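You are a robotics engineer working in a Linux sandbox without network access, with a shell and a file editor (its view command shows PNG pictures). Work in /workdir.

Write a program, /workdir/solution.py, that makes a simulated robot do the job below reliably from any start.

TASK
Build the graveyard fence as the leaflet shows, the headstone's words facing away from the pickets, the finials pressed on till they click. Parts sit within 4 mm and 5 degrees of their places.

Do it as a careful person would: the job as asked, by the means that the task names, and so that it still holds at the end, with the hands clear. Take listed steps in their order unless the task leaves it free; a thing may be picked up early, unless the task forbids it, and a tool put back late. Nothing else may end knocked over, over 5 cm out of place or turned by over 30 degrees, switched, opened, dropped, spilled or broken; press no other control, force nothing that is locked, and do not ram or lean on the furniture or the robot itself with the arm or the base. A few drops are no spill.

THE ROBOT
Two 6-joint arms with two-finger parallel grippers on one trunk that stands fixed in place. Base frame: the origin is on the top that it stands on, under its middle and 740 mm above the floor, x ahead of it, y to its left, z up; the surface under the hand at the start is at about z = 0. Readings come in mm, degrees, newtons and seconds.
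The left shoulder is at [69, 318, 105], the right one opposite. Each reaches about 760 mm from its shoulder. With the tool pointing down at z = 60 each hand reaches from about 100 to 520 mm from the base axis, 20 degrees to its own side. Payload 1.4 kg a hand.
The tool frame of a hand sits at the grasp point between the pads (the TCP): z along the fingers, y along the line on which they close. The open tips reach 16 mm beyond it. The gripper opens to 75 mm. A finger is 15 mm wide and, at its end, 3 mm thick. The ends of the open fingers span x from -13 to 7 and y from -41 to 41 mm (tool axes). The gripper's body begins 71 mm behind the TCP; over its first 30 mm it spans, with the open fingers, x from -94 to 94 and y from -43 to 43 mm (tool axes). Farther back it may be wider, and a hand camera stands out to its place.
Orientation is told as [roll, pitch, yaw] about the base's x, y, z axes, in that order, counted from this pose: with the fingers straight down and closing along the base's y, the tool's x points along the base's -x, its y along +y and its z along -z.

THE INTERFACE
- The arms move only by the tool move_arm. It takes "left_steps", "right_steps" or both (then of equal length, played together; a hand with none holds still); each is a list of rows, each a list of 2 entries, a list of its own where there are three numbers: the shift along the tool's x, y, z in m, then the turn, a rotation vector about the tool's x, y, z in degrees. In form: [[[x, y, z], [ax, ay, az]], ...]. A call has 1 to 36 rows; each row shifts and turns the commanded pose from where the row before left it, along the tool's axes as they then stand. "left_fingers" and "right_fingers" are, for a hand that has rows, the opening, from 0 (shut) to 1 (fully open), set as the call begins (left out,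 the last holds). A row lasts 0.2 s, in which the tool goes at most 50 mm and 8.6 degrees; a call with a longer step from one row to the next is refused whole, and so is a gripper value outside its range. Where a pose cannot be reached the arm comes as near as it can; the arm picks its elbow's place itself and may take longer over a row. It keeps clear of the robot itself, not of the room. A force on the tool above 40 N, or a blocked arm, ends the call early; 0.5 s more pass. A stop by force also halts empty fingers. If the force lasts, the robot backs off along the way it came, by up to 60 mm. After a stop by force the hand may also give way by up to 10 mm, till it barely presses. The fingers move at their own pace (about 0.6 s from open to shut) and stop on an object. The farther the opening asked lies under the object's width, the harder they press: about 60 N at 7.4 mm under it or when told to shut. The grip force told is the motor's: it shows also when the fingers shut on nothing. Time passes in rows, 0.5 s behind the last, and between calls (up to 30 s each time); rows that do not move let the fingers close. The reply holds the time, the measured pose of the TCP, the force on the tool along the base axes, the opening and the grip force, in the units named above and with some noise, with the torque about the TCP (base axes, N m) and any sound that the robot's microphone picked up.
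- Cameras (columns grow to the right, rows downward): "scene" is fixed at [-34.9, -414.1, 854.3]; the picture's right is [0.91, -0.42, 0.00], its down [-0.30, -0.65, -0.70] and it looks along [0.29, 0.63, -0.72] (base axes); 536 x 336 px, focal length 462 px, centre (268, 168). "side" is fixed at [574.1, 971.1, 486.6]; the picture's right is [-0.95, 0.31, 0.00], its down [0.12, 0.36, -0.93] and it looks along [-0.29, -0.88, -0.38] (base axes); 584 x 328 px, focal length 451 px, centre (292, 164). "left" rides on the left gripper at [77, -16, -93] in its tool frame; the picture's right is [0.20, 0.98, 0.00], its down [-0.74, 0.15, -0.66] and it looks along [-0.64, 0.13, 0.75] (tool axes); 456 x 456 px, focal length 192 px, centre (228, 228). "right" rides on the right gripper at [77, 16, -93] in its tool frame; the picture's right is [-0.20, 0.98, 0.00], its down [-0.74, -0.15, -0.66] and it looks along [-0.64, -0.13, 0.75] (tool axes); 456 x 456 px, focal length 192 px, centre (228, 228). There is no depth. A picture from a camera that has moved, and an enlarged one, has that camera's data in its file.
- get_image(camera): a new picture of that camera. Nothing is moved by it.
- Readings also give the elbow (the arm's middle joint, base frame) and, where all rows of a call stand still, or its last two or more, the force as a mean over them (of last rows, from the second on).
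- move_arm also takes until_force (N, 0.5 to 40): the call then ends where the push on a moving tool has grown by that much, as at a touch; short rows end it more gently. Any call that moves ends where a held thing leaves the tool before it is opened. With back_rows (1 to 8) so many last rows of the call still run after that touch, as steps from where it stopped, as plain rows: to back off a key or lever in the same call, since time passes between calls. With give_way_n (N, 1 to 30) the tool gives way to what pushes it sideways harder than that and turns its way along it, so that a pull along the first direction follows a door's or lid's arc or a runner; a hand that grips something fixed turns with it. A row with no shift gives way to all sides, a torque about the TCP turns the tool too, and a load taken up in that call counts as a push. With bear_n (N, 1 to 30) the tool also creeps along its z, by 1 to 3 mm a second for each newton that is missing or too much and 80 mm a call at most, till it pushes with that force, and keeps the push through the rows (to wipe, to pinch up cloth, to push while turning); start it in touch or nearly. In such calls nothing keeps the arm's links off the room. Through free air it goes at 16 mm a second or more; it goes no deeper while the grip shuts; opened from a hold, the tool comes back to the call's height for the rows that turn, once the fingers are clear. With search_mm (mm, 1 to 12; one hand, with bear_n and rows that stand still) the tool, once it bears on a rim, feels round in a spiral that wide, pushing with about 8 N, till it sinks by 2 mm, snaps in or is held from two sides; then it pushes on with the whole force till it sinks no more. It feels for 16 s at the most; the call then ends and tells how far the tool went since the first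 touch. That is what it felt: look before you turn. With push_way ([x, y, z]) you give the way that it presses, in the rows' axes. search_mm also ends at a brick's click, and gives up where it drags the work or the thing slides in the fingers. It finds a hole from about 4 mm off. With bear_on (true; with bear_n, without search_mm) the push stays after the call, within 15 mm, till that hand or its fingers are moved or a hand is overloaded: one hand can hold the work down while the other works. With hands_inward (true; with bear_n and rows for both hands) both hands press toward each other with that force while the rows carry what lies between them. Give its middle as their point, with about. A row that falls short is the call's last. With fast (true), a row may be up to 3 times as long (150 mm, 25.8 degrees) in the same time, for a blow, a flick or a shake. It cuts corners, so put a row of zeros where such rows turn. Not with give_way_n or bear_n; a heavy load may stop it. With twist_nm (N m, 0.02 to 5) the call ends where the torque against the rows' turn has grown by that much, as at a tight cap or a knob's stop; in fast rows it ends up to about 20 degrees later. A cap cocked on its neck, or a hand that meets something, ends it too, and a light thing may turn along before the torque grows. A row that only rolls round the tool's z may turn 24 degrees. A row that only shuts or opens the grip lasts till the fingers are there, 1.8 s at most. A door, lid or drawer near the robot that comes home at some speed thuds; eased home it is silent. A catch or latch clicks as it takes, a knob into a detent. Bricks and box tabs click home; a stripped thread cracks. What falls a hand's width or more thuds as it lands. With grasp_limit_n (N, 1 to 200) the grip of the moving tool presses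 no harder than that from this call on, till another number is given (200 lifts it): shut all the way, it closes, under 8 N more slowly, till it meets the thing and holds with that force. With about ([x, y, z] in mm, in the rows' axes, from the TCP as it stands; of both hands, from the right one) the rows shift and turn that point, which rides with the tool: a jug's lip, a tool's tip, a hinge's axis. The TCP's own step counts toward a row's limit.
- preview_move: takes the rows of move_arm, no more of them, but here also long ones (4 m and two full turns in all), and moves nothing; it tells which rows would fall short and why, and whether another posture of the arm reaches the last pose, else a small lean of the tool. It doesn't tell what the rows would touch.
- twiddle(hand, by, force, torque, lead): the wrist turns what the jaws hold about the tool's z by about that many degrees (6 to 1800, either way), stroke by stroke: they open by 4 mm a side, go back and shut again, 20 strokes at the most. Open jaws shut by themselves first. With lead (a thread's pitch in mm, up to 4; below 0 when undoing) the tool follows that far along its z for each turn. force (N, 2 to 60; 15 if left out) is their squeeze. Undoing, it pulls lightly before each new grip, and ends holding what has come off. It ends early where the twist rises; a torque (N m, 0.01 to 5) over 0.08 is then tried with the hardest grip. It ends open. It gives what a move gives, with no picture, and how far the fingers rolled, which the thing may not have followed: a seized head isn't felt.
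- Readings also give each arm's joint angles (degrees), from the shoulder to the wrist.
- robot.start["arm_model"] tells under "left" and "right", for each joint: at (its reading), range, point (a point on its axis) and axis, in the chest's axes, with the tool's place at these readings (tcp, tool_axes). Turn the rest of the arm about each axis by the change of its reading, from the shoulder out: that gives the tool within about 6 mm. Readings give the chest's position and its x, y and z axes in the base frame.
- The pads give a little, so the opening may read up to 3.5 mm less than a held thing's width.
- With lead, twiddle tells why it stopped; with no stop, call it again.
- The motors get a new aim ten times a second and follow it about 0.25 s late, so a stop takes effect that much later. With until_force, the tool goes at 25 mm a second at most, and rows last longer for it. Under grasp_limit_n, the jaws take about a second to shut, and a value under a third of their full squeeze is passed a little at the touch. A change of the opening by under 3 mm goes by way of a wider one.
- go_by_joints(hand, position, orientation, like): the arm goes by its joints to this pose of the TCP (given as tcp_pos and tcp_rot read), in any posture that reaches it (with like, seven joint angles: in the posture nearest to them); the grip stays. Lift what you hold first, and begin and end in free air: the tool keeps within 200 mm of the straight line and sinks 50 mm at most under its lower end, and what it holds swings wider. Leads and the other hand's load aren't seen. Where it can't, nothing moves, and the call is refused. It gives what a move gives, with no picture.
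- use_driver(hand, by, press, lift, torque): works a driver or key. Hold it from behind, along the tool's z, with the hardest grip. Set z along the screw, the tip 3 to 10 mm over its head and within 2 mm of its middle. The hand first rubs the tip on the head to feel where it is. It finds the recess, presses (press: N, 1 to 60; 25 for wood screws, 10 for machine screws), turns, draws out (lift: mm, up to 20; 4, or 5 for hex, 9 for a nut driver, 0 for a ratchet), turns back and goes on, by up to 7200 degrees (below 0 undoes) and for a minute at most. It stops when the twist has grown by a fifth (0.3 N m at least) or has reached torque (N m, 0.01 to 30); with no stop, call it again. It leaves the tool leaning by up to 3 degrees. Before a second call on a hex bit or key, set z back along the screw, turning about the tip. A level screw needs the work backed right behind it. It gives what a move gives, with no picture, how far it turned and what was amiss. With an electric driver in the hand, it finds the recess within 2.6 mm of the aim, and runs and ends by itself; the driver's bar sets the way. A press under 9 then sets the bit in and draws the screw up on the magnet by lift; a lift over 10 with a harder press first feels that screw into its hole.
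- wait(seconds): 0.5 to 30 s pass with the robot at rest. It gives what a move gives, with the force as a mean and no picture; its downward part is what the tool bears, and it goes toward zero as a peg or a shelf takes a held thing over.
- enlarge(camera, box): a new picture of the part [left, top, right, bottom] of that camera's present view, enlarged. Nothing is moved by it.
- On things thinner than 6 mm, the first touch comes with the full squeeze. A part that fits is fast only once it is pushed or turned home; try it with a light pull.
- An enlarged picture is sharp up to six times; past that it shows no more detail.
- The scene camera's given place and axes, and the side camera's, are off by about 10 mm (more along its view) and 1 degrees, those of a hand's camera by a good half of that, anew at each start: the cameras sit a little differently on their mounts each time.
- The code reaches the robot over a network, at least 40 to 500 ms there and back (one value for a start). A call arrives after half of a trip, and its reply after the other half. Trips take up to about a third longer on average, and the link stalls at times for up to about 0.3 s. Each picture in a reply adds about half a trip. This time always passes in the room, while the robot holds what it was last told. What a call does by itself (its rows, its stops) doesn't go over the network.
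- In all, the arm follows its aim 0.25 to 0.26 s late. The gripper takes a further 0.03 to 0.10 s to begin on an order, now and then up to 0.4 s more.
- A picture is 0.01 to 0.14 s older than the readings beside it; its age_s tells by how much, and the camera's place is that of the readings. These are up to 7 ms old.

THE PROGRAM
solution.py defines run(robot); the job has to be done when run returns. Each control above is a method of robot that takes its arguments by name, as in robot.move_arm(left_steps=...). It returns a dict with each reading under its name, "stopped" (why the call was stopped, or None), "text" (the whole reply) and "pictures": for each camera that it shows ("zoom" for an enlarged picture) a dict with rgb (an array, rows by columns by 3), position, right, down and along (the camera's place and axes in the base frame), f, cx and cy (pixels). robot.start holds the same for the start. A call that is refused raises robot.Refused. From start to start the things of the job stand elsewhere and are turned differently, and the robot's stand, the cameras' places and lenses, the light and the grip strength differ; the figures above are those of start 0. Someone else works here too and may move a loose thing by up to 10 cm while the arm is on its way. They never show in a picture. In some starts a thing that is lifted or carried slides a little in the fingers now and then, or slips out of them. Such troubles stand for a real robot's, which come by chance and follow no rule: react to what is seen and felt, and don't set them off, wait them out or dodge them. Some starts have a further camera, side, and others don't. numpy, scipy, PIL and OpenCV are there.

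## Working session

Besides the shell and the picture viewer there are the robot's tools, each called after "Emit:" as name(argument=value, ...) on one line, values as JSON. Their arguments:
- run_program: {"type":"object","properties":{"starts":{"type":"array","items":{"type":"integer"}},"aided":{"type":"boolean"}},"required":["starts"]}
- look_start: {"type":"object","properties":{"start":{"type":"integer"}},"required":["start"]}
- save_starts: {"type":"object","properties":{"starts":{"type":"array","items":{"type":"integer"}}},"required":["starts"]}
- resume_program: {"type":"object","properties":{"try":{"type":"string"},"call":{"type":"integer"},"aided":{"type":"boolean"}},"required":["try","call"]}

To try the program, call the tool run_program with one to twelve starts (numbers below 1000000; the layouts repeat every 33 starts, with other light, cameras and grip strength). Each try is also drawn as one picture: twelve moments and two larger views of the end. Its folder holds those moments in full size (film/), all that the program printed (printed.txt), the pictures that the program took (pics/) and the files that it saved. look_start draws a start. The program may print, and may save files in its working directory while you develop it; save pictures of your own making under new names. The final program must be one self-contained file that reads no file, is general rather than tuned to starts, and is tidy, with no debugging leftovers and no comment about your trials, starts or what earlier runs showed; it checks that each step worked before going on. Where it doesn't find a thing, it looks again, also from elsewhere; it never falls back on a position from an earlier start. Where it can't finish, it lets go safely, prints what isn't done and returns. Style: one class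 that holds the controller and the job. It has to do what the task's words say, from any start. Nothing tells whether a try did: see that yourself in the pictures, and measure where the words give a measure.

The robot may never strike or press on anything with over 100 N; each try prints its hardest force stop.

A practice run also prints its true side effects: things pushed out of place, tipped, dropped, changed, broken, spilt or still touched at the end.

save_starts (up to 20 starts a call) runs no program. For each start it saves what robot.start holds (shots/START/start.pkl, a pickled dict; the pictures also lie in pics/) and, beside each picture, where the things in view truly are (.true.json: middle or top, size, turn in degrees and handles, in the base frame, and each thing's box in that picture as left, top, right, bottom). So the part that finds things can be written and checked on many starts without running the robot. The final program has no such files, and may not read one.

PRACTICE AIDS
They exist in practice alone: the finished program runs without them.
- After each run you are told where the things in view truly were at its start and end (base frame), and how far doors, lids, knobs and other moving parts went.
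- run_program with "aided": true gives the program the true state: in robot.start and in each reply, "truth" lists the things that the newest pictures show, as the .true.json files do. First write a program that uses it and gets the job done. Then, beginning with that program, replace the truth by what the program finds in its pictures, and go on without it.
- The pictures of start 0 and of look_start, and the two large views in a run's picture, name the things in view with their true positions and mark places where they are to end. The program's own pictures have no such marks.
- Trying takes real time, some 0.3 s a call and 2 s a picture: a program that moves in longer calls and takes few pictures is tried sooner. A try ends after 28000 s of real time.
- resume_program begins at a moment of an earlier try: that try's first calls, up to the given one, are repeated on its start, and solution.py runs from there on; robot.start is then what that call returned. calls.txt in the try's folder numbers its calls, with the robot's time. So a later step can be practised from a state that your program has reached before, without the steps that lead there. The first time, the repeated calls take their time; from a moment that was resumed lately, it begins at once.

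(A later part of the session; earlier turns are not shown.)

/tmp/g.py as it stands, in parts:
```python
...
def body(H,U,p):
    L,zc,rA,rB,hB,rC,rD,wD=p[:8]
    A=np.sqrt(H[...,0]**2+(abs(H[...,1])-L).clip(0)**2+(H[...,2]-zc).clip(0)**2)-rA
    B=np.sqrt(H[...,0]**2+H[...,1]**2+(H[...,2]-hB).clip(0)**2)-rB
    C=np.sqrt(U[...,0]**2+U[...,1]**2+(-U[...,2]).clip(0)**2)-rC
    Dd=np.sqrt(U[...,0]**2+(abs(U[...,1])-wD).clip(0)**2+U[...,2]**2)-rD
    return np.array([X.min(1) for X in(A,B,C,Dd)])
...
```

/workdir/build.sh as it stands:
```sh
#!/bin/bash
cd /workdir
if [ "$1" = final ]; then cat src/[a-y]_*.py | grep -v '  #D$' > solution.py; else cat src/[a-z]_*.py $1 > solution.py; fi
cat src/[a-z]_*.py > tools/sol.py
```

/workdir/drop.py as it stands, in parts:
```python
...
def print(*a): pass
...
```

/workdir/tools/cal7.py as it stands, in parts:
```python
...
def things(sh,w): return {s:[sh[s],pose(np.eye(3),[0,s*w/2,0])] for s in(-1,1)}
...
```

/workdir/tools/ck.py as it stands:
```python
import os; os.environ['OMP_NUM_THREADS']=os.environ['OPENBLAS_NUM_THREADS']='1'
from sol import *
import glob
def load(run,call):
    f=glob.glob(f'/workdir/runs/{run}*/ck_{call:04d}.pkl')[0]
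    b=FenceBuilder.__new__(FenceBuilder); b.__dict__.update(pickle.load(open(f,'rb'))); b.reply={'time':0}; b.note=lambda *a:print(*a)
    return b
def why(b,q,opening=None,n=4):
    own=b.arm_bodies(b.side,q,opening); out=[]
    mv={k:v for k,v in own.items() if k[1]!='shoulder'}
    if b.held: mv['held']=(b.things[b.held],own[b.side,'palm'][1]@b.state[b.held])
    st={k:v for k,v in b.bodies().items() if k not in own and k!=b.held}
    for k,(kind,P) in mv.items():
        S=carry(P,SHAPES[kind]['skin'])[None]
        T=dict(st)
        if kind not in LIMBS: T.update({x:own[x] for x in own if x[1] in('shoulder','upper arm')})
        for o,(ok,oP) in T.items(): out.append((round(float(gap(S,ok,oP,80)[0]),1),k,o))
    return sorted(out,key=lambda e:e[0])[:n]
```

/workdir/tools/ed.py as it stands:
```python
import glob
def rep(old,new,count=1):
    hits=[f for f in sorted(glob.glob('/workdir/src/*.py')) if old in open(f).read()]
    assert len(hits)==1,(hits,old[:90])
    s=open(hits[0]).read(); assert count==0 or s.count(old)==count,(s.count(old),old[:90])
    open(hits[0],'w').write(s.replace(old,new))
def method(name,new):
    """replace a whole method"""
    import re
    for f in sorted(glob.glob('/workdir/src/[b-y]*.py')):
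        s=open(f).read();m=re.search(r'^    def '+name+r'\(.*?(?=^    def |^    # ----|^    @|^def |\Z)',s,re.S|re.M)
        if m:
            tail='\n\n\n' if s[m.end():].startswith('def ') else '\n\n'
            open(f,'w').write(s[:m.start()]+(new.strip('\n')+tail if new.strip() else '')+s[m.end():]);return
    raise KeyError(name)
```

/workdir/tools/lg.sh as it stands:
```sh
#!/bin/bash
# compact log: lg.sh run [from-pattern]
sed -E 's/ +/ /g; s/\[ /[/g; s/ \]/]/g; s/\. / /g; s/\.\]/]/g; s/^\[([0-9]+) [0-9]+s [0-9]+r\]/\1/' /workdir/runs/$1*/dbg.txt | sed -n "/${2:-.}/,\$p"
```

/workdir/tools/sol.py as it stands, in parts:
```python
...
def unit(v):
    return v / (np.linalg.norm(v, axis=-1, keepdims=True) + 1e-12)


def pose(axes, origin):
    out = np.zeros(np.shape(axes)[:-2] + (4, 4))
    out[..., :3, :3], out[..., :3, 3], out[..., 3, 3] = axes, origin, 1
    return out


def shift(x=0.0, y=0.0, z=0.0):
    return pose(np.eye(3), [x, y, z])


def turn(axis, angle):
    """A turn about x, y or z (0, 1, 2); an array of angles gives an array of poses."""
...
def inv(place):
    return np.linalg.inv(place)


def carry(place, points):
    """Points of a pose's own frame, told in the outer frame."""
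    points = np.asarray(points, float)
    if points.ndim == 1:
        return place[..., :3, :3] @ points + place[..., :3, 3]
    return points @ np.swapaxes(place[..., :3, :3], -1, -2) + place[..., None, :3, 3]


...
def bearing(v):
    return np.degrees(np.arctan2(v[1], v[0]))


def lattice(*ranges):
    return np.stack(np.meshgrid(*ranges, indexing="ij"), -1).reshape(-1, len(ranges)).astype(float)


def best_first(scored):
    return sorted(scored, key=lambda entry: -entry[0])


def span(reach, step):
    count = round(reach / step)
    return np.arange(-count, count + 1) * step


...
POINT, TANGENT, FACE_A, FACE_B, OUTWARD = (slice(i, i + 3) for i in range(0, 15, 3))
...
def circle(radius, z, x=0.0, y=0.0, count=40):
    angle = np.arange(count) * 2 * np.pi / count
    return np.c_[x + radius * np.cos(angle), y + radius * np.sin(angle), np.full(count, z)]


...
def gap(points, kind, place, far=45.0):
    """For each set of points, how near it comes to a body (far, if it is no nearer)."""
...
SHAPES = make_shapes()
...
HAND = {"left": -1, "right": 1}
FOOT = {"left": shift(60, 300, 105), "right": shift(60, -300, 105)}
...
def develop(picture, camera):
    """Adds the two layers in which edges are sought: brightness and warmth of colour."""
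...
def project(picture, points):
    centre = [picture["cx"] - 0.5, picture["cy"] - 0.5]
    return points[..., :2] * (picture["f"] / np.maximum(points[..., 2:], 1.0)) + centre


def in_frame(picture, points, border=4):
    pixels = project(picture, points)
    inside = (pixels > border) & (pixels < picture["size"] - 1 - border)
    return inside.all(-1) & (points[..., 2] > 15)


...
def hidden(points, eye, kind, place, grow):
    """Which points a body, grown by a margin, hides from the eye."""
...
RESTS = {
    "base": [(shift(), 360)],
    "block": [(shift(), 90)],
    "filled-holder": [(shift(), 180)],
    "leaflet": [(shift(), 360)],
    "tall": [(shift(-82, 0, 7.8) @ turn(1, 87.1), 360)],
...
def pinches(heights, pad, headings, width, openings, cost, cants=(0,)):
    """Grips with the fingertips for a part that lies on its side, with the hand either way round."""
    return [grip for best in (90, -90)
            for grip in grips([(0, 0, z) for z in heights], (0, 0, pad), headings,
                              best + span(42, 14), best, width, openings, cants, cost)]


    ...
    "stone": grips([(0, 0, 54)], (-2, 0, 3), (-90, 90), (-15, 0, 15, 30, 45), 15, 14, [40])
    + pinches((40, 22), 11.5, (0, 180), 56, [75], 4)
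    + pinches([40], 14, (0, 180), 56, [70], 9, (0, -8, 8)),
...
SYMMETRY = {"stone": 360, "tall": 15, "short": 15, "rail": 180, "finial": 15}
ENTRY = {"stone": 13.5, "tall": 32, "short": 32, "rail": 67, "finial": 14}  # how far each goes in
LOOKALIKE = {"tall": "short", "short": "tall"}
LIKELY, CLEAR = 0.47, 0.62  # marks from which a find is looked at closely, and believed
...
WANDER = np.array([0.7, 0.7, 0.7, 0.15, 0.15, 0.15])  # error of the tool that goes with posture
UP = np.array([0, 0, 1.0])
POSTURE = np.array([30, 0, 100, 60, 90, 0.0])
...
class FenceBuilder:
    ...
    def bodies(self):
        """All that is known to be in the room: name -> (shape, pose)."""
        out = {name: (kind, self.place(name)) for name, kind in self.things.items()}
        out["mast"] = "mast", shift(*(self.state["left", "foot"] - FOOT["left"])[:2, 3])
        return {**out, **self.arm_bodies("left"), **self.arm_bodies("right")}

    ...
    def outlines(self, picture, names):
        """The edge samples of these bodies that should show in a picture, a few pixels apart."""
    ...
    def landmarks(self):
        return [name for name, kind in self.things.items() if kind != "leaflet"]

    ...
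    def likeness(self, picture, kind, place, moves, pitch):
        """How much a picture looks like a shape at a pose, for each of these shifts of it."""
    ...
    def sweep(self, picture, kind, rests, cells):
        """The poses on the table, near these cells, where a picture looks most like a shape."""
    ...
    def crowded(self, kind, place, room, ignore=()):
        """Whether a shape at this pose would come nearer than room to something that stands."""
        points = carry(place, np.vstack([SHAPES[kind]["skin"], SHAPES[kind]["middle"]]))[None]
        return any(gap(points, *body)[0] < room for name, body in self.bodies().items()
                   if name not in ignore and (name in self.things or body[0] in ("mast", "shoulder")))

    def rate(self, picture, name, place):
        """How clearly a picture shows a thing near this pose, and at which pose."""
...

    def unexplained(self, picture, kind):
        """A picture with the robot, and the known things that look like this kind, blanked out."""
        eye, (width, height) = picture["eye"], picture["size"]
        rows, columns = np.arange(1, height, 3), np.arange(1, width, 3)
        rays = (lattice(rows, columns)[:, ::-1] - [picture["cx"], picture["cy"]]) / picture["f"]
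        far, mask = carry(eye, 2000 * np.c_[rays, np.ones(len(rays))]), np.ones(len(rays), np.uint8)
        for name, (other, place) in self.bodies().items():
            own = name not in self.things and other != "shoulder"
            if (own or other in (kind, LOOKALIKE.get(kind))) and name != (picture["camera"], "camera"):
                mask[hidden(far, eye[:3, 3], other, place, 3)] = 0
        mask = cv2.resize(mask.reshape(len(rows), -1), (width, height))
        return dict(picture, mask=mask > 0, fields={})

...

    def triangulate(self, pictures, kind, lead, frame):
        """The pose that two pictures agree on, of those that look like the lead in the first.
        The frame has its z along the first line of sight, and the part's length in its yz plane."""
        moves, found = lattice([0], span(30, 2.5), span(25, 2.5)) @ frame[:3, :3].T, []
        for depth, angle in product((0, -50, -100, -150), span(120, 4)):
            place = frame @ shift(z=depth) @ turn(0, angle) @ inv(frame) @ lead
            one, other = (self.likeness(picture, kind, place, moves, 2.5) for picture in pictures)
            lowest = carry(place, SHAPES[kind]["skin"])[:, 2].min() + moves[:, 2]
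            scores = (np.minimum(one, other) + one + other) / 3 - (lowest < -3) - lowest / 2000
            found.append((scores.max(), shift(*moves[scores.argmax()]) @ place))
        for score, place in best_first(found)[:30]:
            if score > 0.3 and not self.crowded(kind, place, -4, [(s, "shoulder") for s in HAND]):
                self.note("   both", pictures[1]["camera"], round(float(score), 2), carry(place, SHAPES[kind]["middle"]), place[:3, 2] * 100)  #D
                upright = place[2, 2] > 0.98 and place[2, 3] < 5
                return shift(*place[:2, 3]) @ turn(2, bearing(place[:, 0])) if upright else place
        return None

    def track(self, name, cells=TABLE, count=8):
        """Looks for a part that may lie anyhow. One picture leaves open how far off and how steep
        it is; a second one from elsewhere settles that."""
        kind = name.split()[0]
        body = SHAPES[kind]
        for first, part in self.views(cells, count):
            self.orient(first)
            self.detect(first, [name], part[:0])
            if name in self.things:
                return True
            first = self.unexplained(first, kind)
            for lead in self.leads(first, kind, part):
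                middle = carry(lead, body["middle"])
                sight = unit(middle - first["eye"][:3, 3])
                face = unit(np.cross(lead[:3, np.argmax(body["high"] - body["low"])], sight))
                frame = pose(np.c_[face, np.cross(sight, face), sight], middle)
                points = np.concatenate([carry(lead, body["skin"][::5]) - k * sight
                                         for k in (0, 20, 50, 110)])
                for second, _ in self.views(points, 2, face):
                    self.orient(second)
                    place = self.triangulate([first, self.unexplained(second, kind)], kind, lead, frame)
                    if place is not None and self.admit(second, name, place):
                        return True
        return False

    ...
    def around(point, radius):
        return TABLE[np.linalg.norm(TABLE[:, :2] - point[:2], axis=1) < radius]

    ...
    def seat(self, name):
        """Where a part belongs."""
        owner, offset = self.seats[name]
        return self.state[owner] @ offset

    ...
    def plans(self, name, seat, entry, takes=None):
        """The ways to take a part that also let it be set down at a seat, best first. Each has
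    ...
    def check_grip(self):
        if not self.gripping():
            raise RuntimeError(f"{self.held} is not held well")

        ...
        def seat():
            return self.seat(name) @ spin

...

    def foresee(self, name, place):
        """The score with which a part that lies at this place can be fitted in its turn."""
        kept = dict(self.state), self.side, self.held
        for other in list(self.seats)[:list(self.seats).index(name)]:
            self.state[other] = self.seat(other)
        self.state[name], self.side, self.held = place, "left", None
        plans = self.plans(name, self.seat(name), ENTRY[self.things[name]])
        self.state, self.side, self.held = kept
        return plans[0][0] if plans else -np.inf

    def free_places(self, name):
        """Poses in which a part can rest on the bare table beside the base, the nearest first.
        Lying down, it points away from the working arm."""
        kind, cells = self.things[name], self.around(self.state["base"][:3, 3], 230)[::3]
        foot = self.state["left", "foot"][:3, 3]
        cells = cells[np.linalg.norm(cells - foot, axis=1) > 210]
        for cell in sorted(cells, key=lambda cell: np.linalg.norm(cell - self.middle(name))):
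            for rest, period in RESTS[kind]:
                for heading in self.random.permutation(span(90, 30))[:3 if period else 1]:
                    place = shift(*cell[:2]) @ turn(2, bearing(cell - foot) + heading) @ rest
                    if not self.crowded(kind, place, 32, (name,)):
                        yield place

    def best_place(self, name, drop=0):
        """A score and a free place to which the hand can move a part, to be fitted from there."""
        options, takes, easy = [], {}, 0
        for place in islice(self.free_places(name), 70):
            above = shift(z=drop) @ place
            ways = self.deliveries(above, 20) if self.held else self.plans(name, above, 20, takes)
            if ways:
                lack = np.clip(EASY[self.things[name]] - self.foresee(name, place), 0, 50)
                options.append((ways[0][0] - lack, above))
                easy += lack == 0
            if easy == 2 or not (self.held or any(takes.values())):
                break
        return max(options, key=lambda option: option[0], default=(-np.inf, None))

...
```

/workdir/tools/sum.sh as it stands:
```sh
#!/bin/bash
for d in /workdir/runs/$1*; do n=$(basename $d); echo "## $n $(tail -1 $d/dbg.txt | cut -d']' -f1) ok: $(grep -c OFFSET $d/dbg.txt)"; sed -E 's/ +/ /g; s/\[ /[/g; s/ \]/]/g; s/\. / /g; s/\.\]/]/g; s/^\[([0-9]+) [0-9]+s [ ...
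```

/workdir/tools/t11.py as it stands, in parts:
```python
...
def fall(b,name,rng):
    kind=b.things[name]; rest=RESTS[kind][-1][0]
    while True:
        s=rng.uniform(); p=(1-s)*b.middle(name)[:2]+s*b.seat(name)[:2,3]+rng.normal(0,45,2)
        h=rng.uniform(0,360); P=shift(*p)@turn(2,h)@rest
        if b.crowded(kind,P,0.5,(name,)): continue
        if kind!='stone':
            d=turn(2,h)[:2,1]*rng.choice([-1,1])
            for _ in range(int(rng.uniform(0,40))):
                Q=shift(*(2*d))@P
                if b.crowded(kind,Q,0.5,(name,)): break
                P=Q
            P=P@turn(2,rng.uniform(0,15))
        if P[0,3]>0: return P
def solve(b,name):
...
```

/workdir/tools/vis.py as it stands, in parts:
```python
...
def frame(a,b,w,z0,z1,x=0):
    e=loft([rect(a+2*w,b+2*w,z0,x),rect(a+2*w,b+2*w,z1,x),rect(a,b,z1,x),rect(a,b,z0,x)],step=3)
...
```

```bash
cd /workdir && cat > /tmp/e.py <<'EOF'
from ed import *
rep("span(42, 14)","span(35, 11.5)")
rep("pinches((40, 22), 11.5","pinches((40, 50, 22), 11.5")
method('unexplained','''
    def unexplained(self, picture):
        """A picture with all that is known blanked out; of the things on which a part may come
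        to lie, only the edges."""
        eye, (width, height), bodies = picture["eye"], picture["size"], self.bodies()
        rows, columns = np.arange(1, height, 3), np.arange(1, width, 3)
        rays = (lattice(rows, columns)[:, ::-1] - [picture["cx"], picture["cy"]]) / picture["f"]
        far, mask = carry(eye, 2000 * np.c_[rays, np.ones(len(rays))]), np.ones(len(rays), np.uint8)
        for name, (kind, place) in bodies.items():
            if kind not in BEARERS and name != (picture["camera"], "camera"):
                mask[hidden(far, eye[:3, 3], kind, place, 10 if kind == "leaflet" else 3)] = 0
        mask = cv2.resize(mask.reshape(len(rows), -1), (width, height))
        for name, edges in self.outlines(picture, self.landmarks()).items():
            points = carry(inv(eye) @ bodies[name][1], edges[:, POINT])
            for pixel, depth in zip(project(picture, points).round().astype(int), points[:, 2]):
                cv2.circle(mask, pixel.tolist(), max(2, round(3 * picture["f"] / depth)), 0, -1)
        return dict(picture, mask=mask > 0, fields={})
''')
rep('''LOOKALIKE = {''','''BEARERS = ("base", "block", "holder", "rail", "shoulder")
LOOKALIKE = {''')
method('leads','''
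    def leads(self, picture, name, cells):
        """The poses at which a picture seems to show a part that may have fallen. A guess that
        lies inside something is raised toward the camera."""
        kind, eye, guesses = name.split()[0], picture["eye"], []
        cells = cells[in_frame(picture, carry(inv(eye), cells), 0)]
        for score, place in self.sweep(self.unexplained(picture), kind, RESTS[kind], cells)[:12]:
            rises = np.outer(np.arange(0, 100, 4), unit(eye[:3, 3] - place[:3, 3]))
            free = (shift(*rise) @ place for rise in rises if score > 0.25)
            guesses += islice((at for at in free if not self.crowded(kind, at, -3, SHOULDERS)), 1)
        out = []
        for mark, place in best_first([self.rate(picture, name, place) for place in guesses]):
            middle = carry(place, SHAPES[kind]["middle"][None, None])
            if mark > LIKELY and all(gap(middle, kind, other)[0] > 0 for other in out):
                out.append(place)
                self.note("   lead", picture["camera"], round(float(mark), 2), middle[0, 0], place[:3, 2] * 100)  #D
        return out[:2]
''')
rep('''UP = np.array''','''SHOULDERS = [(side, "shoulder") for side in HAND]
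UP = np.array''')
method('triangulate','''
    def triangulate(self, pictures, kind, lead, frame):
        """The pose that two pictures agree on, of those that look like the lead in the first.
        The frame has its z along the first line of sight, and the part's length in its yz plane."""
        pictures, skin = [self.unexplained(picture) for picture in pictures], SHAPES[kind]["skin"]
        moves, found = lattice([0], span(30, 2.5), span(25, 2.5)) @ frame[:3, :3].T, []
        for depth, angle in product((0, -50, -100, -150), span(120, 4)):
            place = frame @ shift(z=depth) @ turn(0, angle) @ inv(frame) @ lead
            one, other = (self.likeness(picture, kind, place, moves, 2.5) for picture in pictures)
            points = carry(place, skin[::4]) + moves[:, None]
            moved = np.linalg.norm(points - carry(lead, skin[::4]), axis=2).mean(1)
            scores = ((np.minimum(one, other) + one + other) / 3 - (points[..., 2].min(1) < -3)
                      - np.minimum(moved / 150, 0.06 + moved / 2000))
            best = scores.argmax()
            found.append((scores[best], lead if moved[best] < 4 else shift(*moves[best]) @ place))
        self.note("   both", pictures[1]["camera"], [(round(float(s), 2), carry(p, SHAPES[kind]["middle"]).round(), (p[:3, 2] * 100).round()) for s, p in best_first(found)[:1]])  #D
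        return next((place for score, place in best_first(found)[:30]
                     if score > 0.28 and not self.crowded(kind, place, -4, SHOULDERS)), None)
''')
rep('''            first = self.unexplained(first, kind)
            for lead in self.leads(first, kind, part):
''','''            blanked = self.unexplained(first)
            for lead in self.leads(first, name, part):
''')
rep("self.triangulate([first, self.unexplained(second, kind)], kind, lead, frame)","self.triangulate([blanked, self.unexplained(second)], kind, lead, frame)")
rep('''        pictures, skin = [self.unexplained(picture) for picture in pictures], SHAPES[kind]["skin"]
        moves, found = lattice([0], span(30, 2.5), span(25, 2.5)) @ frame[:3, :3].T, []
''','''        moves = lattice([0], span(30, 2.5), span(25, 2.5)) @ frame[:3, :3].T
        skin, found = SHAPES[kind]["skin"][::4], []
''')
rep("carry(place, skin[::4])","carry(place, skin)");rep("carry(lead, skin[::4])","carry(lead, skin)")
EOF
tools/py /tmp/e.py; ./build.sh drop.py; cat > /tmp/t.py <<'EOF'
from ck import *
import sys
for s,ck,n,name in [('100',55,56,'finial 2'),('100',409,410,'finial 1'),('103',139,140,'tall 0'),('100',307,308,'rail')]:
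    b=load('017_start'+s,ck); print('##',s,name, b.state['base'][:2,3],[n for n in b.things if 'leaf' in n]); kind=name.split()[0]; body=SHAPES[kind]; P=[]
    for k,cam in enumerate(('scene','side')):
        p=develop(dict(b.lens[cam],rgb=cv2.imread(f'../runs/017_start{s}/drop_{n+k:04d}.jpg')[...,::-1]),cam); p['eye']=b.eye(cam); t0=time.time(); P.append(p)
    t1=time.time(); L=b.leads(P[0],name,b.around(b.last_seen[name],180)); t2=time.time()
    for lead in L:
        middle = carry(lead, body["middle"]); sight = unit(middle - P[0]["eye"][:3, 3])
        face = unit(np.cross(lead[:3, np.argmax(body["high"] - body["low"])], sight))
        b.triangulate([b.unexplained(p) for p in P],kind,lead,pose(np.c_[face, np.cross(sight, face), sight], middle))
    print(t1-t0,t2-t1,time.time()-t2)
EOF
(timeout 300 tools/py t11.py stone 10 > /tmp/s.txt &) ; tools/py /tmp/t.py; sleep 200; cat /tmp/s.txt
```

```text
## 100 finial 2 [243.1 219.4] ['leaflet 0']
   lead scene 0.54 [103.7 -10.2  10.6] [-26.1  95.9 -10.6]
   both side [(0.39, array([104., -10.,  11.]), array([-26.,  96., -11.]))]
4.5299530029296875e-06 1.3644399642944336 0.5980532169342041
## 100 finial 1 [243.1 219.4] ['leaflet 0']
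4.0531158447265625e-06 1.5809524059295654 2.86102294921875e-06
## 103 tall 0 [270.5 219.6] ['leaflet 0']
   lead scene 0.7 [145.4 269.6  23.3] [-99.7   7.3   3.8]
   lead scene 0.65 [170.9 256.2  35.1] [-99.8   3.9   4.5]
   lead scene 0.62 [135.1 280.6  13.3] [ 97.9 -18.9   7.3]
   lead scene 0.55 [119.7 275.6  11.7] [99.9 -1.4  4.1]
   both side [(0.32, array([146., 281.,  10.]), array([-99.,  12.,  -1.]))]
   both side [(0.29, array([140., 236.,  61.]), array([-11.,  66., -74.]))]
3.814697265625e-06 1.34193754196167 1.4004669189453125
## 100 rail [243.1 219.4] ['leaflet 0']
   lead scene 0.82 [387.8 364.5   6. ] [  0.   0. 100.]
   both side [(0.24, array([388., 364.,   6.]), array([  0.,   0., 100.]))]
3.5762786865234375e-06 0.7567751407623291 0.6243157386779785
28 stone [ 270 -111] -49  l1L fit1/t56 13s
21 stone [354  16] 140  l5L fit-3/t67 17s
10 stone [274 -57] 71  r-23L fit-6/t67 6s
29 stone [249  35] -6  l-37L l-33L r-22U fit15/t15 56s
1 stone [399  96] 139  l-37L l-36L l-36L l-36L LOOP 42s
18 stone [230 109] 173  l-33L l-6U fit11/t0 9s
27 stone [262  53] 146  l-42L l-27U fit15/t15 27s
26 stone [221 -42] -178  STUCK 1s
16 stone [330 133] 26  l-33L l-33L l-34L l-33L LOOP 35s
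```

```bash
cd /workdir && cat > /tmp/e.py <<'EOF'
from ed import *
method('foresee','''
    def foresee(self, name, place):
        """The score with which a part at this place can be fitted in its turn, if need be after
        it has been stood up."""
        kept = dict(self.state), self.side, self.held
        for other in list(self.seats)[:list(self.seats).index(name)]:
            self.state[other] = self.seat(other)
        self.state[name], self.side, self.held = place, "left", None
        scores = [plan[0] for plan in self.plans(name, self.seat(name), ENTRY[self.things[name]])]
        if not scores and place[2, 2] < 0.5:
            upright = shift(*place[:2, 3]) @ turn(2, bearing((place - FOOT["left"])[:, 3]))
            scores = [plan[0] - 25 for spin in (0, 180)
                      for plan in self.plans(name, upright @ turn(2, spin), 20)]
        self.state, self.side, self.held = kept
        return max(scores, default=-np.inf)
''')
rep('''                    if not self.crowded(kind, place, 32, (name,)):
                        yield place
''','''                    if not self.crowded(kind, place, 32, (name,)):
                        yield from place @ turn(2, np.arange(0, SYMMETRY[kind], 180))
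''')
rep("islice(self.free_places(name), 70)","islice(self.free_places(name), 100)")
rep("self.foresee(name, place), 0, 50)","self.foresee(name, place), 0, 70)")
EOF
tools/py /tmp/e.py; ./build.sh drop.py; sed -i "s/        if P\[0,3\]>0: return P/        else: P=P@turn(2,rng.choice([0,180]))\n        if P[0,3]>0: return P/" tools/t11.py; (timeout 400 tools/py t11.py stone 8 1 > /tmp/s.txt & timeout 400 tools/py t11.py stone 8 2 > /tmp/s2.txt; wait); cat /tmp/s.txt /tmp/s2.txt
```

```text
15 stone [356  68] -13  l-56L r-13U fit13/t15 17s
3 stone [136  92] 132  l-56L l-6U fit17/t15 22s
4 stone [258  50] 44  l-29L l-11U fit6/t0 35s
31 stone [396  66] 129  l-20L l1U fit14/t15 32s
28 stone [339  28] 6  l-21L l-5U fit17/t15 23s
26 stone [ 405 -113] -81  l-6L fit-3/t56 36s
2 stone [264 -46] 33  l-61L l-59L l-5U fit17/t15 66s
30 stone [399  61] 167  l-19L l1U fit14/t15 19s
27 stone [250 -74] -136  r-11U fit12/t15 32s
20 stone [243 135] 102  l-18U fit13/t15 18s
22 stone [326  76] 164  r-24U fit12/t15 5s
3 stone [138 141] 18  l-54L l-54L l2U fit16/t15 57s
25 stone [390 -28] -33  l-60L r-14U fit16/t15 14s
27 stone [334 165] -13  l-26L l-21U fit6/t0 37s
27 stone [280 -20] 83  l-41L r-12U fit6/t0 32s
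4 stone [453 120] 87  l-5U fit15/t15 16s
```

Emit:
run_program(starts=[110,111,114,118,120,121,124,125], aided=true)

```text
start 110: the program ran to its end; ended at 954 s after 614 calls; force stops 0; side effects: none; picture: runs/018_start110/film.png
truly, at the start (base frame, mm): short picket middle [222.0, 353.0, 74.0], turned -90.0 degrees; tall picket middle [278.0, 353.0, 89.0], turned -90.0 degrees; tall picket middle [278.0, 297.0, 89.0], turned -81.0 degrees; short picket middle [222.0, 297.0, 74.0], turned -90.0 degrees; fence cross rail middle [398.0, 77.0, 6.0], turned 88.0 degrees; small headstone middle [330.0, -85.0, 44.0], turned -90.0 degrees; finial middle [102.0, 82.0, 24.0], turned 153.0 degrees; finial middle [145.0, 149.0, 24.0], turned -49.0 degrees; finial middle [189.0, -85.0, 24.0], turned 129.0 degrees; finial middle [240.0, -125.0, 24.0], turned 25.0 degrees; bat head middle [312.0, -223.0, 25.0], turned -150.0 degrees; right bat wing middle [234.0, -277.0, 8.0], turned 180.0 degrees; bat body middle [257.0, -435.0, 42.0], turned 180.0 degrees; bat leaflet middle [614.0, -435.0, 133.0], turned -90.0 degrees; fence leaflet middle [583.0, 40.0, 133.0], turned -82.0 degrees
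truly, at the end (base frame, mm): short picket middle [188.0, 241.0, 18.0], turned 105.0 degrees; tall picket middle [256.0, 150.0, 95.0], turned -146.0 degrees; tall picket middle [256.0, 90.0, 95.0], turned -143.0 degrees; short picket middle [256.0, 30.0, 80.0], turned -159.0 degrees; fence cross rail middle [398.0, 77.0, 6.0], turned 88.0 degrees; small headstone middle [307.0, 24.0, 28.0], turned 94.0 degrees; finial middle [256.0, 90.0, 187.0], turned -118.0 degrees; finial middle [256.0, 150.0, 187.0], turned 3.0 degrees; finial middle [189.0, -85.0, 24.0], turned 129.0 degrees; finial middle [256.0, 30.0, 157.0], turned 35.0 degrees; bat body middle [257.0, -435.0, 42.0], turned 180.0 degrees

start 111: the program ran to its end; ended at 1821 s after 896 calls; force stops 0; side effects: none; picture: runs/018_start111/film.png
truly, at the start (base frame, mm): short picket middle [222.0, 353.0, 74.0], turned -90.0 degrees; tall picket middle [278.0, 353.0, 89.0], turned -90.0 degrees; tall picket middle [278.0, 297.0, 89.0], turned -81.0 degrees; short picket middle [222.0, 297.0, 74.0], turned -90.0 degrees; fence cross rail middle [397.0, 318.0, 6.0], turned 62.0 degrees; small headstone middle [330.0, -85.0, 44.0], turned -90.0 degrees; finial middle [138.0, -52.0, 24.0], turned 100.0 degrees; finial middle [131.0, 139.0, 24.0], turned -84.0 degrees; finial middle [350.0, 169.0, 24.0], turned 179.0 degrees; finial middle [434.0, -70.0, 24.0], turned -39.0 degrees; bat head middle [312.0, -223.0, 25.0], turned -150.0 degrees; right bat wing middle [234.0, -277.0, 8.0], turned 180.0 degrees; bat body middle [257.0, -435.0, 42.0], turned 180.0 degrees; fence leaflet middle [606.0, 149.0, 133.0], turned -84.0 degrees; bat leaflet middle [614.0, -435.0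, 133.0], turned -90.0 degrees
truly, at the end (base frame, mm): short picket middle [84.0, 81.0, 11.0], turned -124.0 degrees; tall picket middle [256.0, 150.0, 95.0], turned -152.0 degrees; tall picket middle [256.0, 90.0, 95.0], turned -169.0 degrees; short picket middle [256.0, 30.0, 80.0], turned -167.0 degrees; fence cross rail middle [397.0, 318.0, 6.0], turned 62.0 degrees; small headstone middle [216.0, 120.0, 50.0], turned -90.0 degrees; finial middle [19.0, 64.0, 11.0], turned -23.0 degrees; finial middle [256.0, 30.0, 157.0], turned 144.0 degrees; finial middle [256.0, 150.0, 187.0], turned -136.0 degrees; finial middle [434.0, -70.0, 24.0], turned -39.0 degrees; bat body middle [257.0, -435.0, 42.0], turned 180.0 degrees

start 114: the program ran to its end; ended at 1348 s after 797 calls; force stops 0; side effects: gf picket3 on the floor; picture: runs/018_start114/film.png
truly, at the start (base frame, mm): short picket middle [222.0, 403.0, 74.0], turned -90.0 degrees; tall picket middle [278.0, 403.0, 89.0], turned -90.0 degrees; tall picket middle [278.0, 347.0, 89.0], turned -90.0 degrees; short picket middle [222.0, 347.0, 74.0], turned -90.0 degrees; fence cross rail middle [365.0, 260.0, 6.0], turned -99.0 degrees; small headstone middle [330.0, -35.0, 44.0], turned -90.0 degrees; finial middle [87.0, -13.0, 24.0], turned 166.0 degrees; finial middle [139.0, 13.0, 24.0], turned 175.0 degrees; finial middle [121.0, 161.0, 24.0], turned -153.0 degrees; finial middle [409.0, 79.0, 24.0], turned -104.0 degrees; bat head middle [312.0, -173.0, 25.0], turned -150.0 degrees; bat body middle [257.0, -385.0, 42.0], turned -180.0 degrees; right bat wing middle [234.0, -226.0, 8.0], turned 180.0 degrees; bat leaflet middle [614.0, -385.0, 133.0], turned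 -90.0 degrees; fence leaflet middle [569.0, 104.0, 133.0], turned -96.0 degrees
truly, at the end (base frame, mm): short picket middle [168.0, 322.0, 11.0], turned -79.0 degrees; tall picket middle [256.0, 200.0, 95.0], turned -138.0 degrees; tall picket middle [256.0, 140.0, 95.0], turned -147.0 degrees; short picket middle [140.0, 708.0, -729.0], turned -2.0 degrees; fence cross rail middle [364.0, 260.0, 6.0], turned -99.0 degrees; small headstone middle [216.0, 170.0, 50.0], turned -90.0 degrees; finial middle [87.0, -13.0, 24.0], turned 166.0 degrees; finial middle [139.0, 13.0, 24.0], turned 175.0 degrees; finial middle [256.0, 140.0, 187.0], turned 149.0 degrees; finial middle [256.0, 200.0, 187.0], turned 153.0 degrees; bat body middle [257.0, -385.0, 42.0], turned -180.0 degrees

start 118: the program ran to its end; ended at 1244 s after 703 calls; force stops 0; side effects: none; picture: runs/018_start118/film.png
truly, at the start (base frame, mm): short picket middle [222.0, 403.0, 74.0], turned -90.0 degrees; tall picket middle [278.0, 403.0, 89.0], turned -90.0 degrees; tall picket middle [278.0, 347.0, 89.0], turned -90.0 degrees; short picket middle [222.0, 347.0, 74.0], turned -90.0 degrees; fence cross rail middle [402.0, 129.0, 6.0], turned 128.0 degrees; small headstone middle [330.0, -35.0, 44.0], turned -90.0 degrees; finial middle [138.0, 181.0, 24.0], turned 18.0 degrees; finial middle [431.0, -8.0, 24.0], turned -118.0 degrees; finial middle [142.0, 122.0, 24.0], turned 115.0 degrees; finial middle [167.0, -64.0, 24.0], turned -171.0 degrees; bat head middle [312.0, -173.0, 25.0], turned -150.0 degrees; bat body middle [257.0, -385.0, 42.0], turned -180.0 degrees; right bat wing middle [234.0, -226.0, 8.0], turned 180.0 degrees; bat leaflet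 middle [614.0, -385.0, 133.0], turned -90.0 degrees
truly, at the end (base frame, mm): short picket middle [256.0, 260.0, 80.0], turned -178.0 degrees; tall picket middle [192.0, 321.0, 12.0], turned -91.0 degrees; tall picket middle [256.0, 140.0, 95.0], turned -156.0 degrees; short picket middle [228.0, 304.0, 17.0], turned -93.0 degrees; fence cross rail middle [402.0, 129.0, 6.0], turned 128.0 degrees; small headstone middle [216.0, 170.0, 50.0], turned -90.0 degrees; finial middle [138.0, 181.0, 24.0], turned 18.0 degrees; finial middle [256.0, 260.0, 157.0], turned -84.0 degrees; finial middle [256.0, 140.0, 187.0], turned 124.0 degrees; finial middle [167.0, -64.0, 24.0], turned -171.0 degrees; bat body middle [257.0, -385.0, 42.0], turned -180.0 degrees

start 120: the program ran to its end; ended at 1014 s after 706 calls; force stops 0; side effects: none; picture: runs/018_start120/film.png
truly, at the start (base frame, mm): short picket middle [222.0, 353.0, 74.0], turned -90.0 degrees; tall picket middle [278.0, 353.0, 89.0], turned -90.0 degrees; tall picket middle [278.0, 297.0, 89.0], turned -82.0 degrees; short picket middle [222.0, 297.0, 74.0], turned -90.0 degrees; fence cross rail middle [372.0, 311.0, 6.0], turned -91.0 degrees; small headstone middle [330.0, -85.0, 44.0], turned -90.0 degrees; finial middle [131.0, 140.0, 24.0], turned 65.0 degrees; finial middle [169.0, 19.0, 24.0], turned 98.0 degrees; finial middle [440.0, -12.0, 24.0], turned 128.0 degrees; finial middle [400.0, 151.0, 24.0], turned 96.0 degrees; bat head middle [312.0, -223.0, 25.0], turned -150.0 degrees; right bat wing middle [234.0, -277.0, 8.0], turned 180.0 degrees; bat body middle [257.0, -435.0, 42.0], turned 180.0 degrees; bat leaflet middle [614.0, -435.0, 133.0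], turned -90.0 degrees; fence leaflet middle [612.0, 73.0, 133.0], turned -94.0 degrees
truly, at the end (base frame, mm): short picket middle [256.0, 210.0, 80.0], turned -161.0 degrees; tall picket middle [256.0, 150.0, 95.0], turned -101.0 degrees; tall picket middle [256.0, 90.0, 95.0], turned -138.0 degrees; short picket middle [256.0, 30.0, 80.0], turned -140.0 degrees; fence cross rail middle [256.0, 120.0, 116.0], turned -90.0 degrees; small headstone middle [507.0, -187.0, 28.0], turned 156.0 degrees; finial middle [256.0, 90.0, 187.0], turned 128.0 degrees; finial middle [256.0, 30.0, 157.0], turned -44.0 degrees; finial middle [256.0, 210.0, 157.0], turned 144.0 degrees; finial middle [256.0, 150.0, 187.0], turned 82.0 degrees; bat body middle [257.0, -435.0, 42.0], turned 180.0 degrees

start 121: the program ran to its end; ended at 1386 s after 799 calls; force stops 0; side effects: none; picture: runs/018_start121/film.png
truly, at the start (base frame, mm): short picket middle [222.0, 403.0, 74.0], turned -90.0 degrees; tall picket middle [278.0, 403.0, 89.0], turned -90.0 degrees; tall picket middle [278.0, 347.0, 89.0], turned -90.0 degrees; short picket middle [222.0, 347.0, 74.0], turned -90.0 degrees; fence cross rail middle [383.0, 219.0, 6.0], turned 105.0 degrees; small headstone middle [330.0, -35.0, 44.0], turned -90.0 degrees; finial middle [147.0, -69.0, 24.0], turned 128.0 degrees; finial middle [479.0, -87.0, 24.0], turned -82.0 degrees; finial middle [375.0, 62.0, 24.0], turned 102.0 degrees; finial middle [136.0, 97.0, 24.0], turned -152.0 degrees; bat head middle [312.0, -173.0, 25.0], turned -150.0 degrees; bat body middle [257.0, -385.0, 42.0], turned -180.0 degrees; right bat wing middle [234.0, -226.0, 8.0], turned 180.0 degrees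; bat leaflet middle [614.0, -385.0, 133.0], turned -90.0 degrees
truly, at the end (base frame, mm): short picket middle [256.0, 260.0, 80.0], turned -176.0 degrees; tall picket middle [256.0, 200.0, 95.0], turned -151.0 degrees; tall picket middle [256.0, 140.0, 95.0], turned -149.0 degrees; short picket middle [256.0, 80.0, 80.0], turned -177.0 degrees; fence cross rail middle [257.0, 169.0, 116.0], turned 90.0 degrees; small headstone middle [38.0, 110.0, 38.0], turned 82.0 degrees; finial middle [256.0, 80.0, 157.0], turned -79.0 degrees; finial middle [256.0, 260.0, 157.0], turned 69.0 degrees; finial middle [256.0, 200.0, 187.0], turned 146.0 degrees; finial middle [256.0, 140.0, 187.0], turned -81.0 degrees; bat body middle [257.0, -385.0, 42.0], turned -180.0 degrees

start 124: the program ran to its end; ended at 1150 s after 721 calls; force stops 0; side effects: none; picture: runs/018_start124/film.png
truly, at the start (base frame, mm): short picket middle [222.0, 353.0, 74.0], turned -90.0 degrees; tall picket middle [278.0, 353.0, 89.0], turned -90.0 degrees; tall picket middle [278.0, 298.0, 89.0], turned -81.0 degrees; short picket middle [222.0, 297.0, 74.0], turned -90.0 degrees; fence cross rail middle [326.0, 124.0, 6.0], turned -90.0 degrees; small headstone middle [330.0, -85.0, 44.0], turned -90.0 degrees; finial middle [385.0, 255.0, 24.0], turned 9.0 degrees; finial middle [180.0, -67.0, 24.0], turned -120.0 degrees; finial middle [57.0, 75.0, 24.0], turned 102.0 degrees; finial middle [157.0, 63.0, 24.0], turned -51.0 degrees; bat head middle [312.0, -223.0, 25.0], turned -150.0 degrees; right bat wing middle [234.0, -277.0, 8.0], turned 180.0 degrees; fence leaflet middle [579.0, 180.0, 133.0], turned -85.0 degrees; bat body middle [257.0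, -435.0, 42.0], turned 180.0 degrees; bat leaflet middle [614.0, -435.0, 133.0], turned -90.0 degrees
truly, at the end (base frame, mm): short picket middle [256.0, 210.0, 80.0], turned -153.0 degrees; tall picket middle [256.0, 150.0, 95.0], turned -139.0 degrees; tall picket middle [256.0, 90.0, 95.0], turned -135.0 degrees; short picket middle [256.0, 30.0, 80.0], turned -154.0 degrees; fence cross rail middle [256.0, 119.0, 116.0], turned -90.0 degrees; small headstone middle [216.0, 120.0, 50.0], turned -90.0 degrees; finial middle [256.0, 150.0, 187.0], turned -17.0 degrees; finial middle [256.0, 30.0, 157.0], turned -105.0 degrees; finial middle [256.0, 210.0, 157.0], turned -151.0 degrees; finial middle [256.0, 90.0, 187.0], turned -76.0 degrees; bat body middle [257.0, -435.0, 42.0], turned 180.0 degrees

start 125: the program ran to its end; ended at 1527 s after 828 calls; force stops 0; side effects: gf picket0 on the floor; picture: runs/018_start125/film.png
truly, at the start (base frame, mm): short picket middle [222.0, 353.0, 74.0], turned -90.0 degrees; tall picket middle [278.0, 353.0, 89.0], turned -90.0 degrees; tall picket middle [278.0, 297.0, 89.0], turned -81.0 degrees; short picket middle [222.0, 297.0, 74.0], turned -90.0 degrees; fence cross rail middle [377.0, 102.0, 6.0], turned -47.0 degrees; small headstone middle [330.0, -85.0, 44.0], turned -90.0 degrees; finial middle [482.0, -96.0, 24.0], turned -170.0 degrees; finial middle [370.0, -157.0, 24.0], turned 168.0 degrees; finial middle [62.0, -96.0, 24.0], turned 0.0 degrees; finial middle [165.0, 98.0, 24.0], turned -16.0 degrees; bat head middle [312.0, -223.0, 25.0], turned -150.0 degrees; fence leaflet middle [592.0, 206.0, 133.0], turned -91.0 degrees; right bat wing middle [234.0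, -277.0, 8.0], turned 180.0 degrees; bat body middle [257.0, -435.0, 42.0], turned 180.0 degrees; bat leaflet middle [614.0, -435.0, 133.0], turned -90.0 degrees
truly, at the end (base frame, mm): tall picket middle [256.0, 150.0, 95.0], turned -156.0 degrees; tall picket middle [187.0, 270.0, 12.0], turned -100.0 degrees; short picket middle [256.0, 30.0, 80.0], turned 174.0 degrees; fence cross rail middle [377.0, 102.0, 6.0], turned -47.0 degrees; small headstone middle [216.0, 120.0, 50.0], turned -90.0 degrees; finial middle [485.0, -94.0, 24.0], turned -171.0 degrees; finial middle [370.0, -157.0, 24.0], turned 168.0 degrees; finial middle [256.0, 30.0, 157.0], turned 95.0 degrees; finial middle [469.0, -112.0, 11.0], turned -124.0 degrees; bat body middle [257.0, -435.0, 42.0], turned 180.0 degrees
```

```bash
cd /workdir; cat > tools/dsum.sh <<'EOF'
#!/bin/bash
for d in /workdir/runs/$1*; do echo "## $(basename $d) $(tail -1 $d/dbg.txt | cut -d']' -f1)"; /workdir/tools/lg.sh $(basename $d) | python3 -c "
import sys,re
o='';last=None;on=False
for l in sys.stdin:
    l=l.strip(); n,_,t=l.partition(' ')
    if t.startswith('PLAN'): o+='side' if 'side' in t else 'noside'
    elif t.startswith('DROP'): o+='\n'+n+' '+t.split(' 0.')[0][5:]+':'; on=True; last=None
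    elif t.startswith('TRUTH scene'):
        t=re.sub(r'\.0|[\[\],]','',t[12:])
        if t!=last: o+=' T'+t
        last=t
    elif t.startswith('found') and on: o+=' F'+n+re.sub(r'found \w+( \d)? ','',re.sub(r'(\d)\.\d(?=[ \]])',r'\1',t))[:60]
    elif t.startswith('MISHAP'):
        m=re.sub(r' [\d.]+ \[.*','',t[7:])
        if not(m.endswith('held well') and last is None and on): o+=' !'+n+' '+m
    elif t.startswith('RELOC'): o+=' R'+n+('r' if 'right' in t else 'l')
    elif t.startswith('END'): o+='\n'+t
print(o)"; done
EOF
chmod +x tools/dsum.sh; tools/dsum.sh 018
```

```text
## 018_start110 [614 954s 1360r
side
52 stone: T(307 24 28 97 90) F78scene 0 [285 8 22] [-11 99 1] !79 no hand can get at stone !80 no hand can get at stone !81 no hand can get at stone
215 short 0: T(188 241 18 105 99) !278 short 0 was not found !338 short 0 was not found !412 short 0 was not found
431 finial 0: T(418 323 11 0 97) F464side 0.77 [395 305 11] [-5 -99 -11]
517 finial 2: T(97 19 11 166 97) F532side 0.74 [70 5 12] [-26 -95 -12]
END ['stone', 'short 0', 'rail', 'finial 1']
## 018_start111 [896 1821s 2238r
side
52 stone: T(89 56 7 55 90) F66side 0.71 [86 94 5] [-83 54 1] R67l R99l
210 tall 1: T(279 272 41 4 66) F228left 0.83 [277 311 39] [-21 89 39] R228l
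435 short 0: T(213 261 37 32 106) F448side 0.63 [210 301 37] [10 -95 -28] R448l !503 short 0 is not held well T(81 78 11 25 87) F516side 0 [78 116 11] [55 -83 5] !529 short 0 is not held well
548 finial 0: T(19 64 11 -23 97) (94 152 11 -106 97) !632 finial 0 was not found F647left 0.74 [91 191 12] [-97 18 -11] !692 finial 2 is not where it was T(19 64 11 -23 97) !745 finial 2 was not found !804 finial 2 was not found !855 finial 2 was not found
END ['short 0', 'rail', 'finial 1', 'finial 2']
## 018_start114 [797 1348s 1808r
noside
53 stone: T(248 -16 7 -88 90) F70left 0.82 [230 -16 5] [-99 -4 -0] R71l
228 short 1: T(140 708 -729 -2 87) !288 short 1 was not found !336 short 1 was not found !407 short 1 was not found
430 short 0: T(168 322 11 -79 87) (140 708 -729 -2 87) !499 short 0 was not found !559 short 0 was not found !606 short 0 was not found
622 finial 2: T(301 143 24 -147 0) F690left 0.74 [280 143 24] [0 0 100]
741 finial 3: T(419 230 11 81 97) F764scene 0.74 [394 232 12] [-95 26 -11] !792 a pose is out of reach
END ['short 0', 'short 1', 'rail', 'finial 0', 'finial 1']
## 018_start118 [703 1244s 1650r
noside
48 stone: T(218 -1 7 -36 90) F65left 0.83 [205 -4 5] [-58 -80 0] R66l
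193 tall 0: T(194 304 12 117 87) !257 tall 0 was not found !322 tall 0 was not found !374 tall 0 was not found
394 short 1: T(228 304 17 -93 82) !458 short 1 was not found !508 short 1 was not found !559 short 1 was not found
647 finial 2: T(167 94 24 148 0) F665left 0.75 [152 91 24] [0 -0 100]
END ['tall 0', 'short 1', 'rail', 'finial 0', 'finial 3']
## 018_start120 [706 1014s 1385r
side
57 stone: T(507 -187 28 156 90) F124scene 0.79 [496 -212 23] [-90 41 -0] !125 no hand can get at stone !126 no hand can get at stone !127 no hand can get at stone
189 tall 0: T(424 349 16 -93 96) F206left 0.64 [414 325 14] [99 -3 -9] R206l
308 short 1: T(245 290 102 -94 0) F322side 0.81 [233 269 102] [0 -1 100]
456 finial 0: T(149 48 11 34 97) F470side 0.66 [136 27 11] [-64 75 -12]
612 finial 3: T(449 162 11 111 97) F626side 0.76 [438 137 10] [90 41 -10] !644 finial 3 is not held well T(411 148 11 97 97) F657side 0.75 [399 126 11] [97 17 -11]
END ['stone']
## 018_start121 [799 1386s 1799r
side
50 stone: T(123 146 7 -53 90) F64side 0 [126 174 6] [-78 -62 -0] R65l R107l R151l !172 there is no way to set stone down !174 there is no way to set stone down !175 there is no way to set stone down !177 there is no way to set stone down !178 there is no way to set stone down
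234 tall 0:
436 rail: T(315 175 6 97 180) F454left 0.89 [317 207 6] [-0 -0 100]
513 finial 0: T(131 -28 11 10 97) F532left 0.74 [135 3 11] [-75 65 -12] R532l !569 finial 0 is not where it was T(353 229 11 -22 97) F586left 0.69 [354 263 11] [29 94 -11]
653 finial 1: T(464 -19 11 173 97) F673left 0.71 [467 15 10] [-3 99 -11]
END ['stone']
## 018_start124 [721 1150s 1454r
side !19 the pickets can't be told apart !41 the pickets can't be told apart
102 stone: T(265 -110 7 42 90) F116side 0 [260 -84 4] [-67 74 0] R117r
248 tall 1: T(290 269 83 -92 0) F266left 0.76 [283 293 81] [0 -0 100]
355 short 1: T(35 134 11 49 87) F384side 0.72 [29 156 10] [-80 58 6]
521 finial 0: T(185 -55 24 -117 0) F535side 0 [180 -33 24] [-0 -0 100]
660 finial 3 1.0 [270.2 181.6 205.9]: T(328 149 11 164 97) (256 210 157 -151 0) F681left 0.75 [321 173 11] [73 -66 -12]
END []
## 018_start125 [828 1527s 2006r
noside
57 stone: T(253 -78 7 -106 90) F74left 0.86 [236 -71 5] [-95 28 -0] R75l
168 tall 1: T(187 270 12 -100 87) !227 tall 1 was not found !276 tall 1 was not found !322 tall 1 was not found
404 short 0: T(277 337 44 -98 85) F426scene 0.81 [266 345 41] [-99 9 7] !440 there is no way to set short 0 down !444 stopped in row 15 (left hand): the held thing left the tool; the commanded pose is now the measured one T(236 579 -729 -28 87) !487 short 0 was not found T !533 short 0 was not found !578 short 0 was not found
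595 finial 0: T(271 -77 11 44 97) F616left 0.71 [254 -69 11] [73 -66 -12]
665 finial 3: T(469 -112 11 -124 97) !725 finial 3 was not found !773 finial 3 was not found !824 finial 3 was not found
END ['tall 1', 'short 0', 'rail', 'finial 1', 'finial 2', 'finial 3']
```

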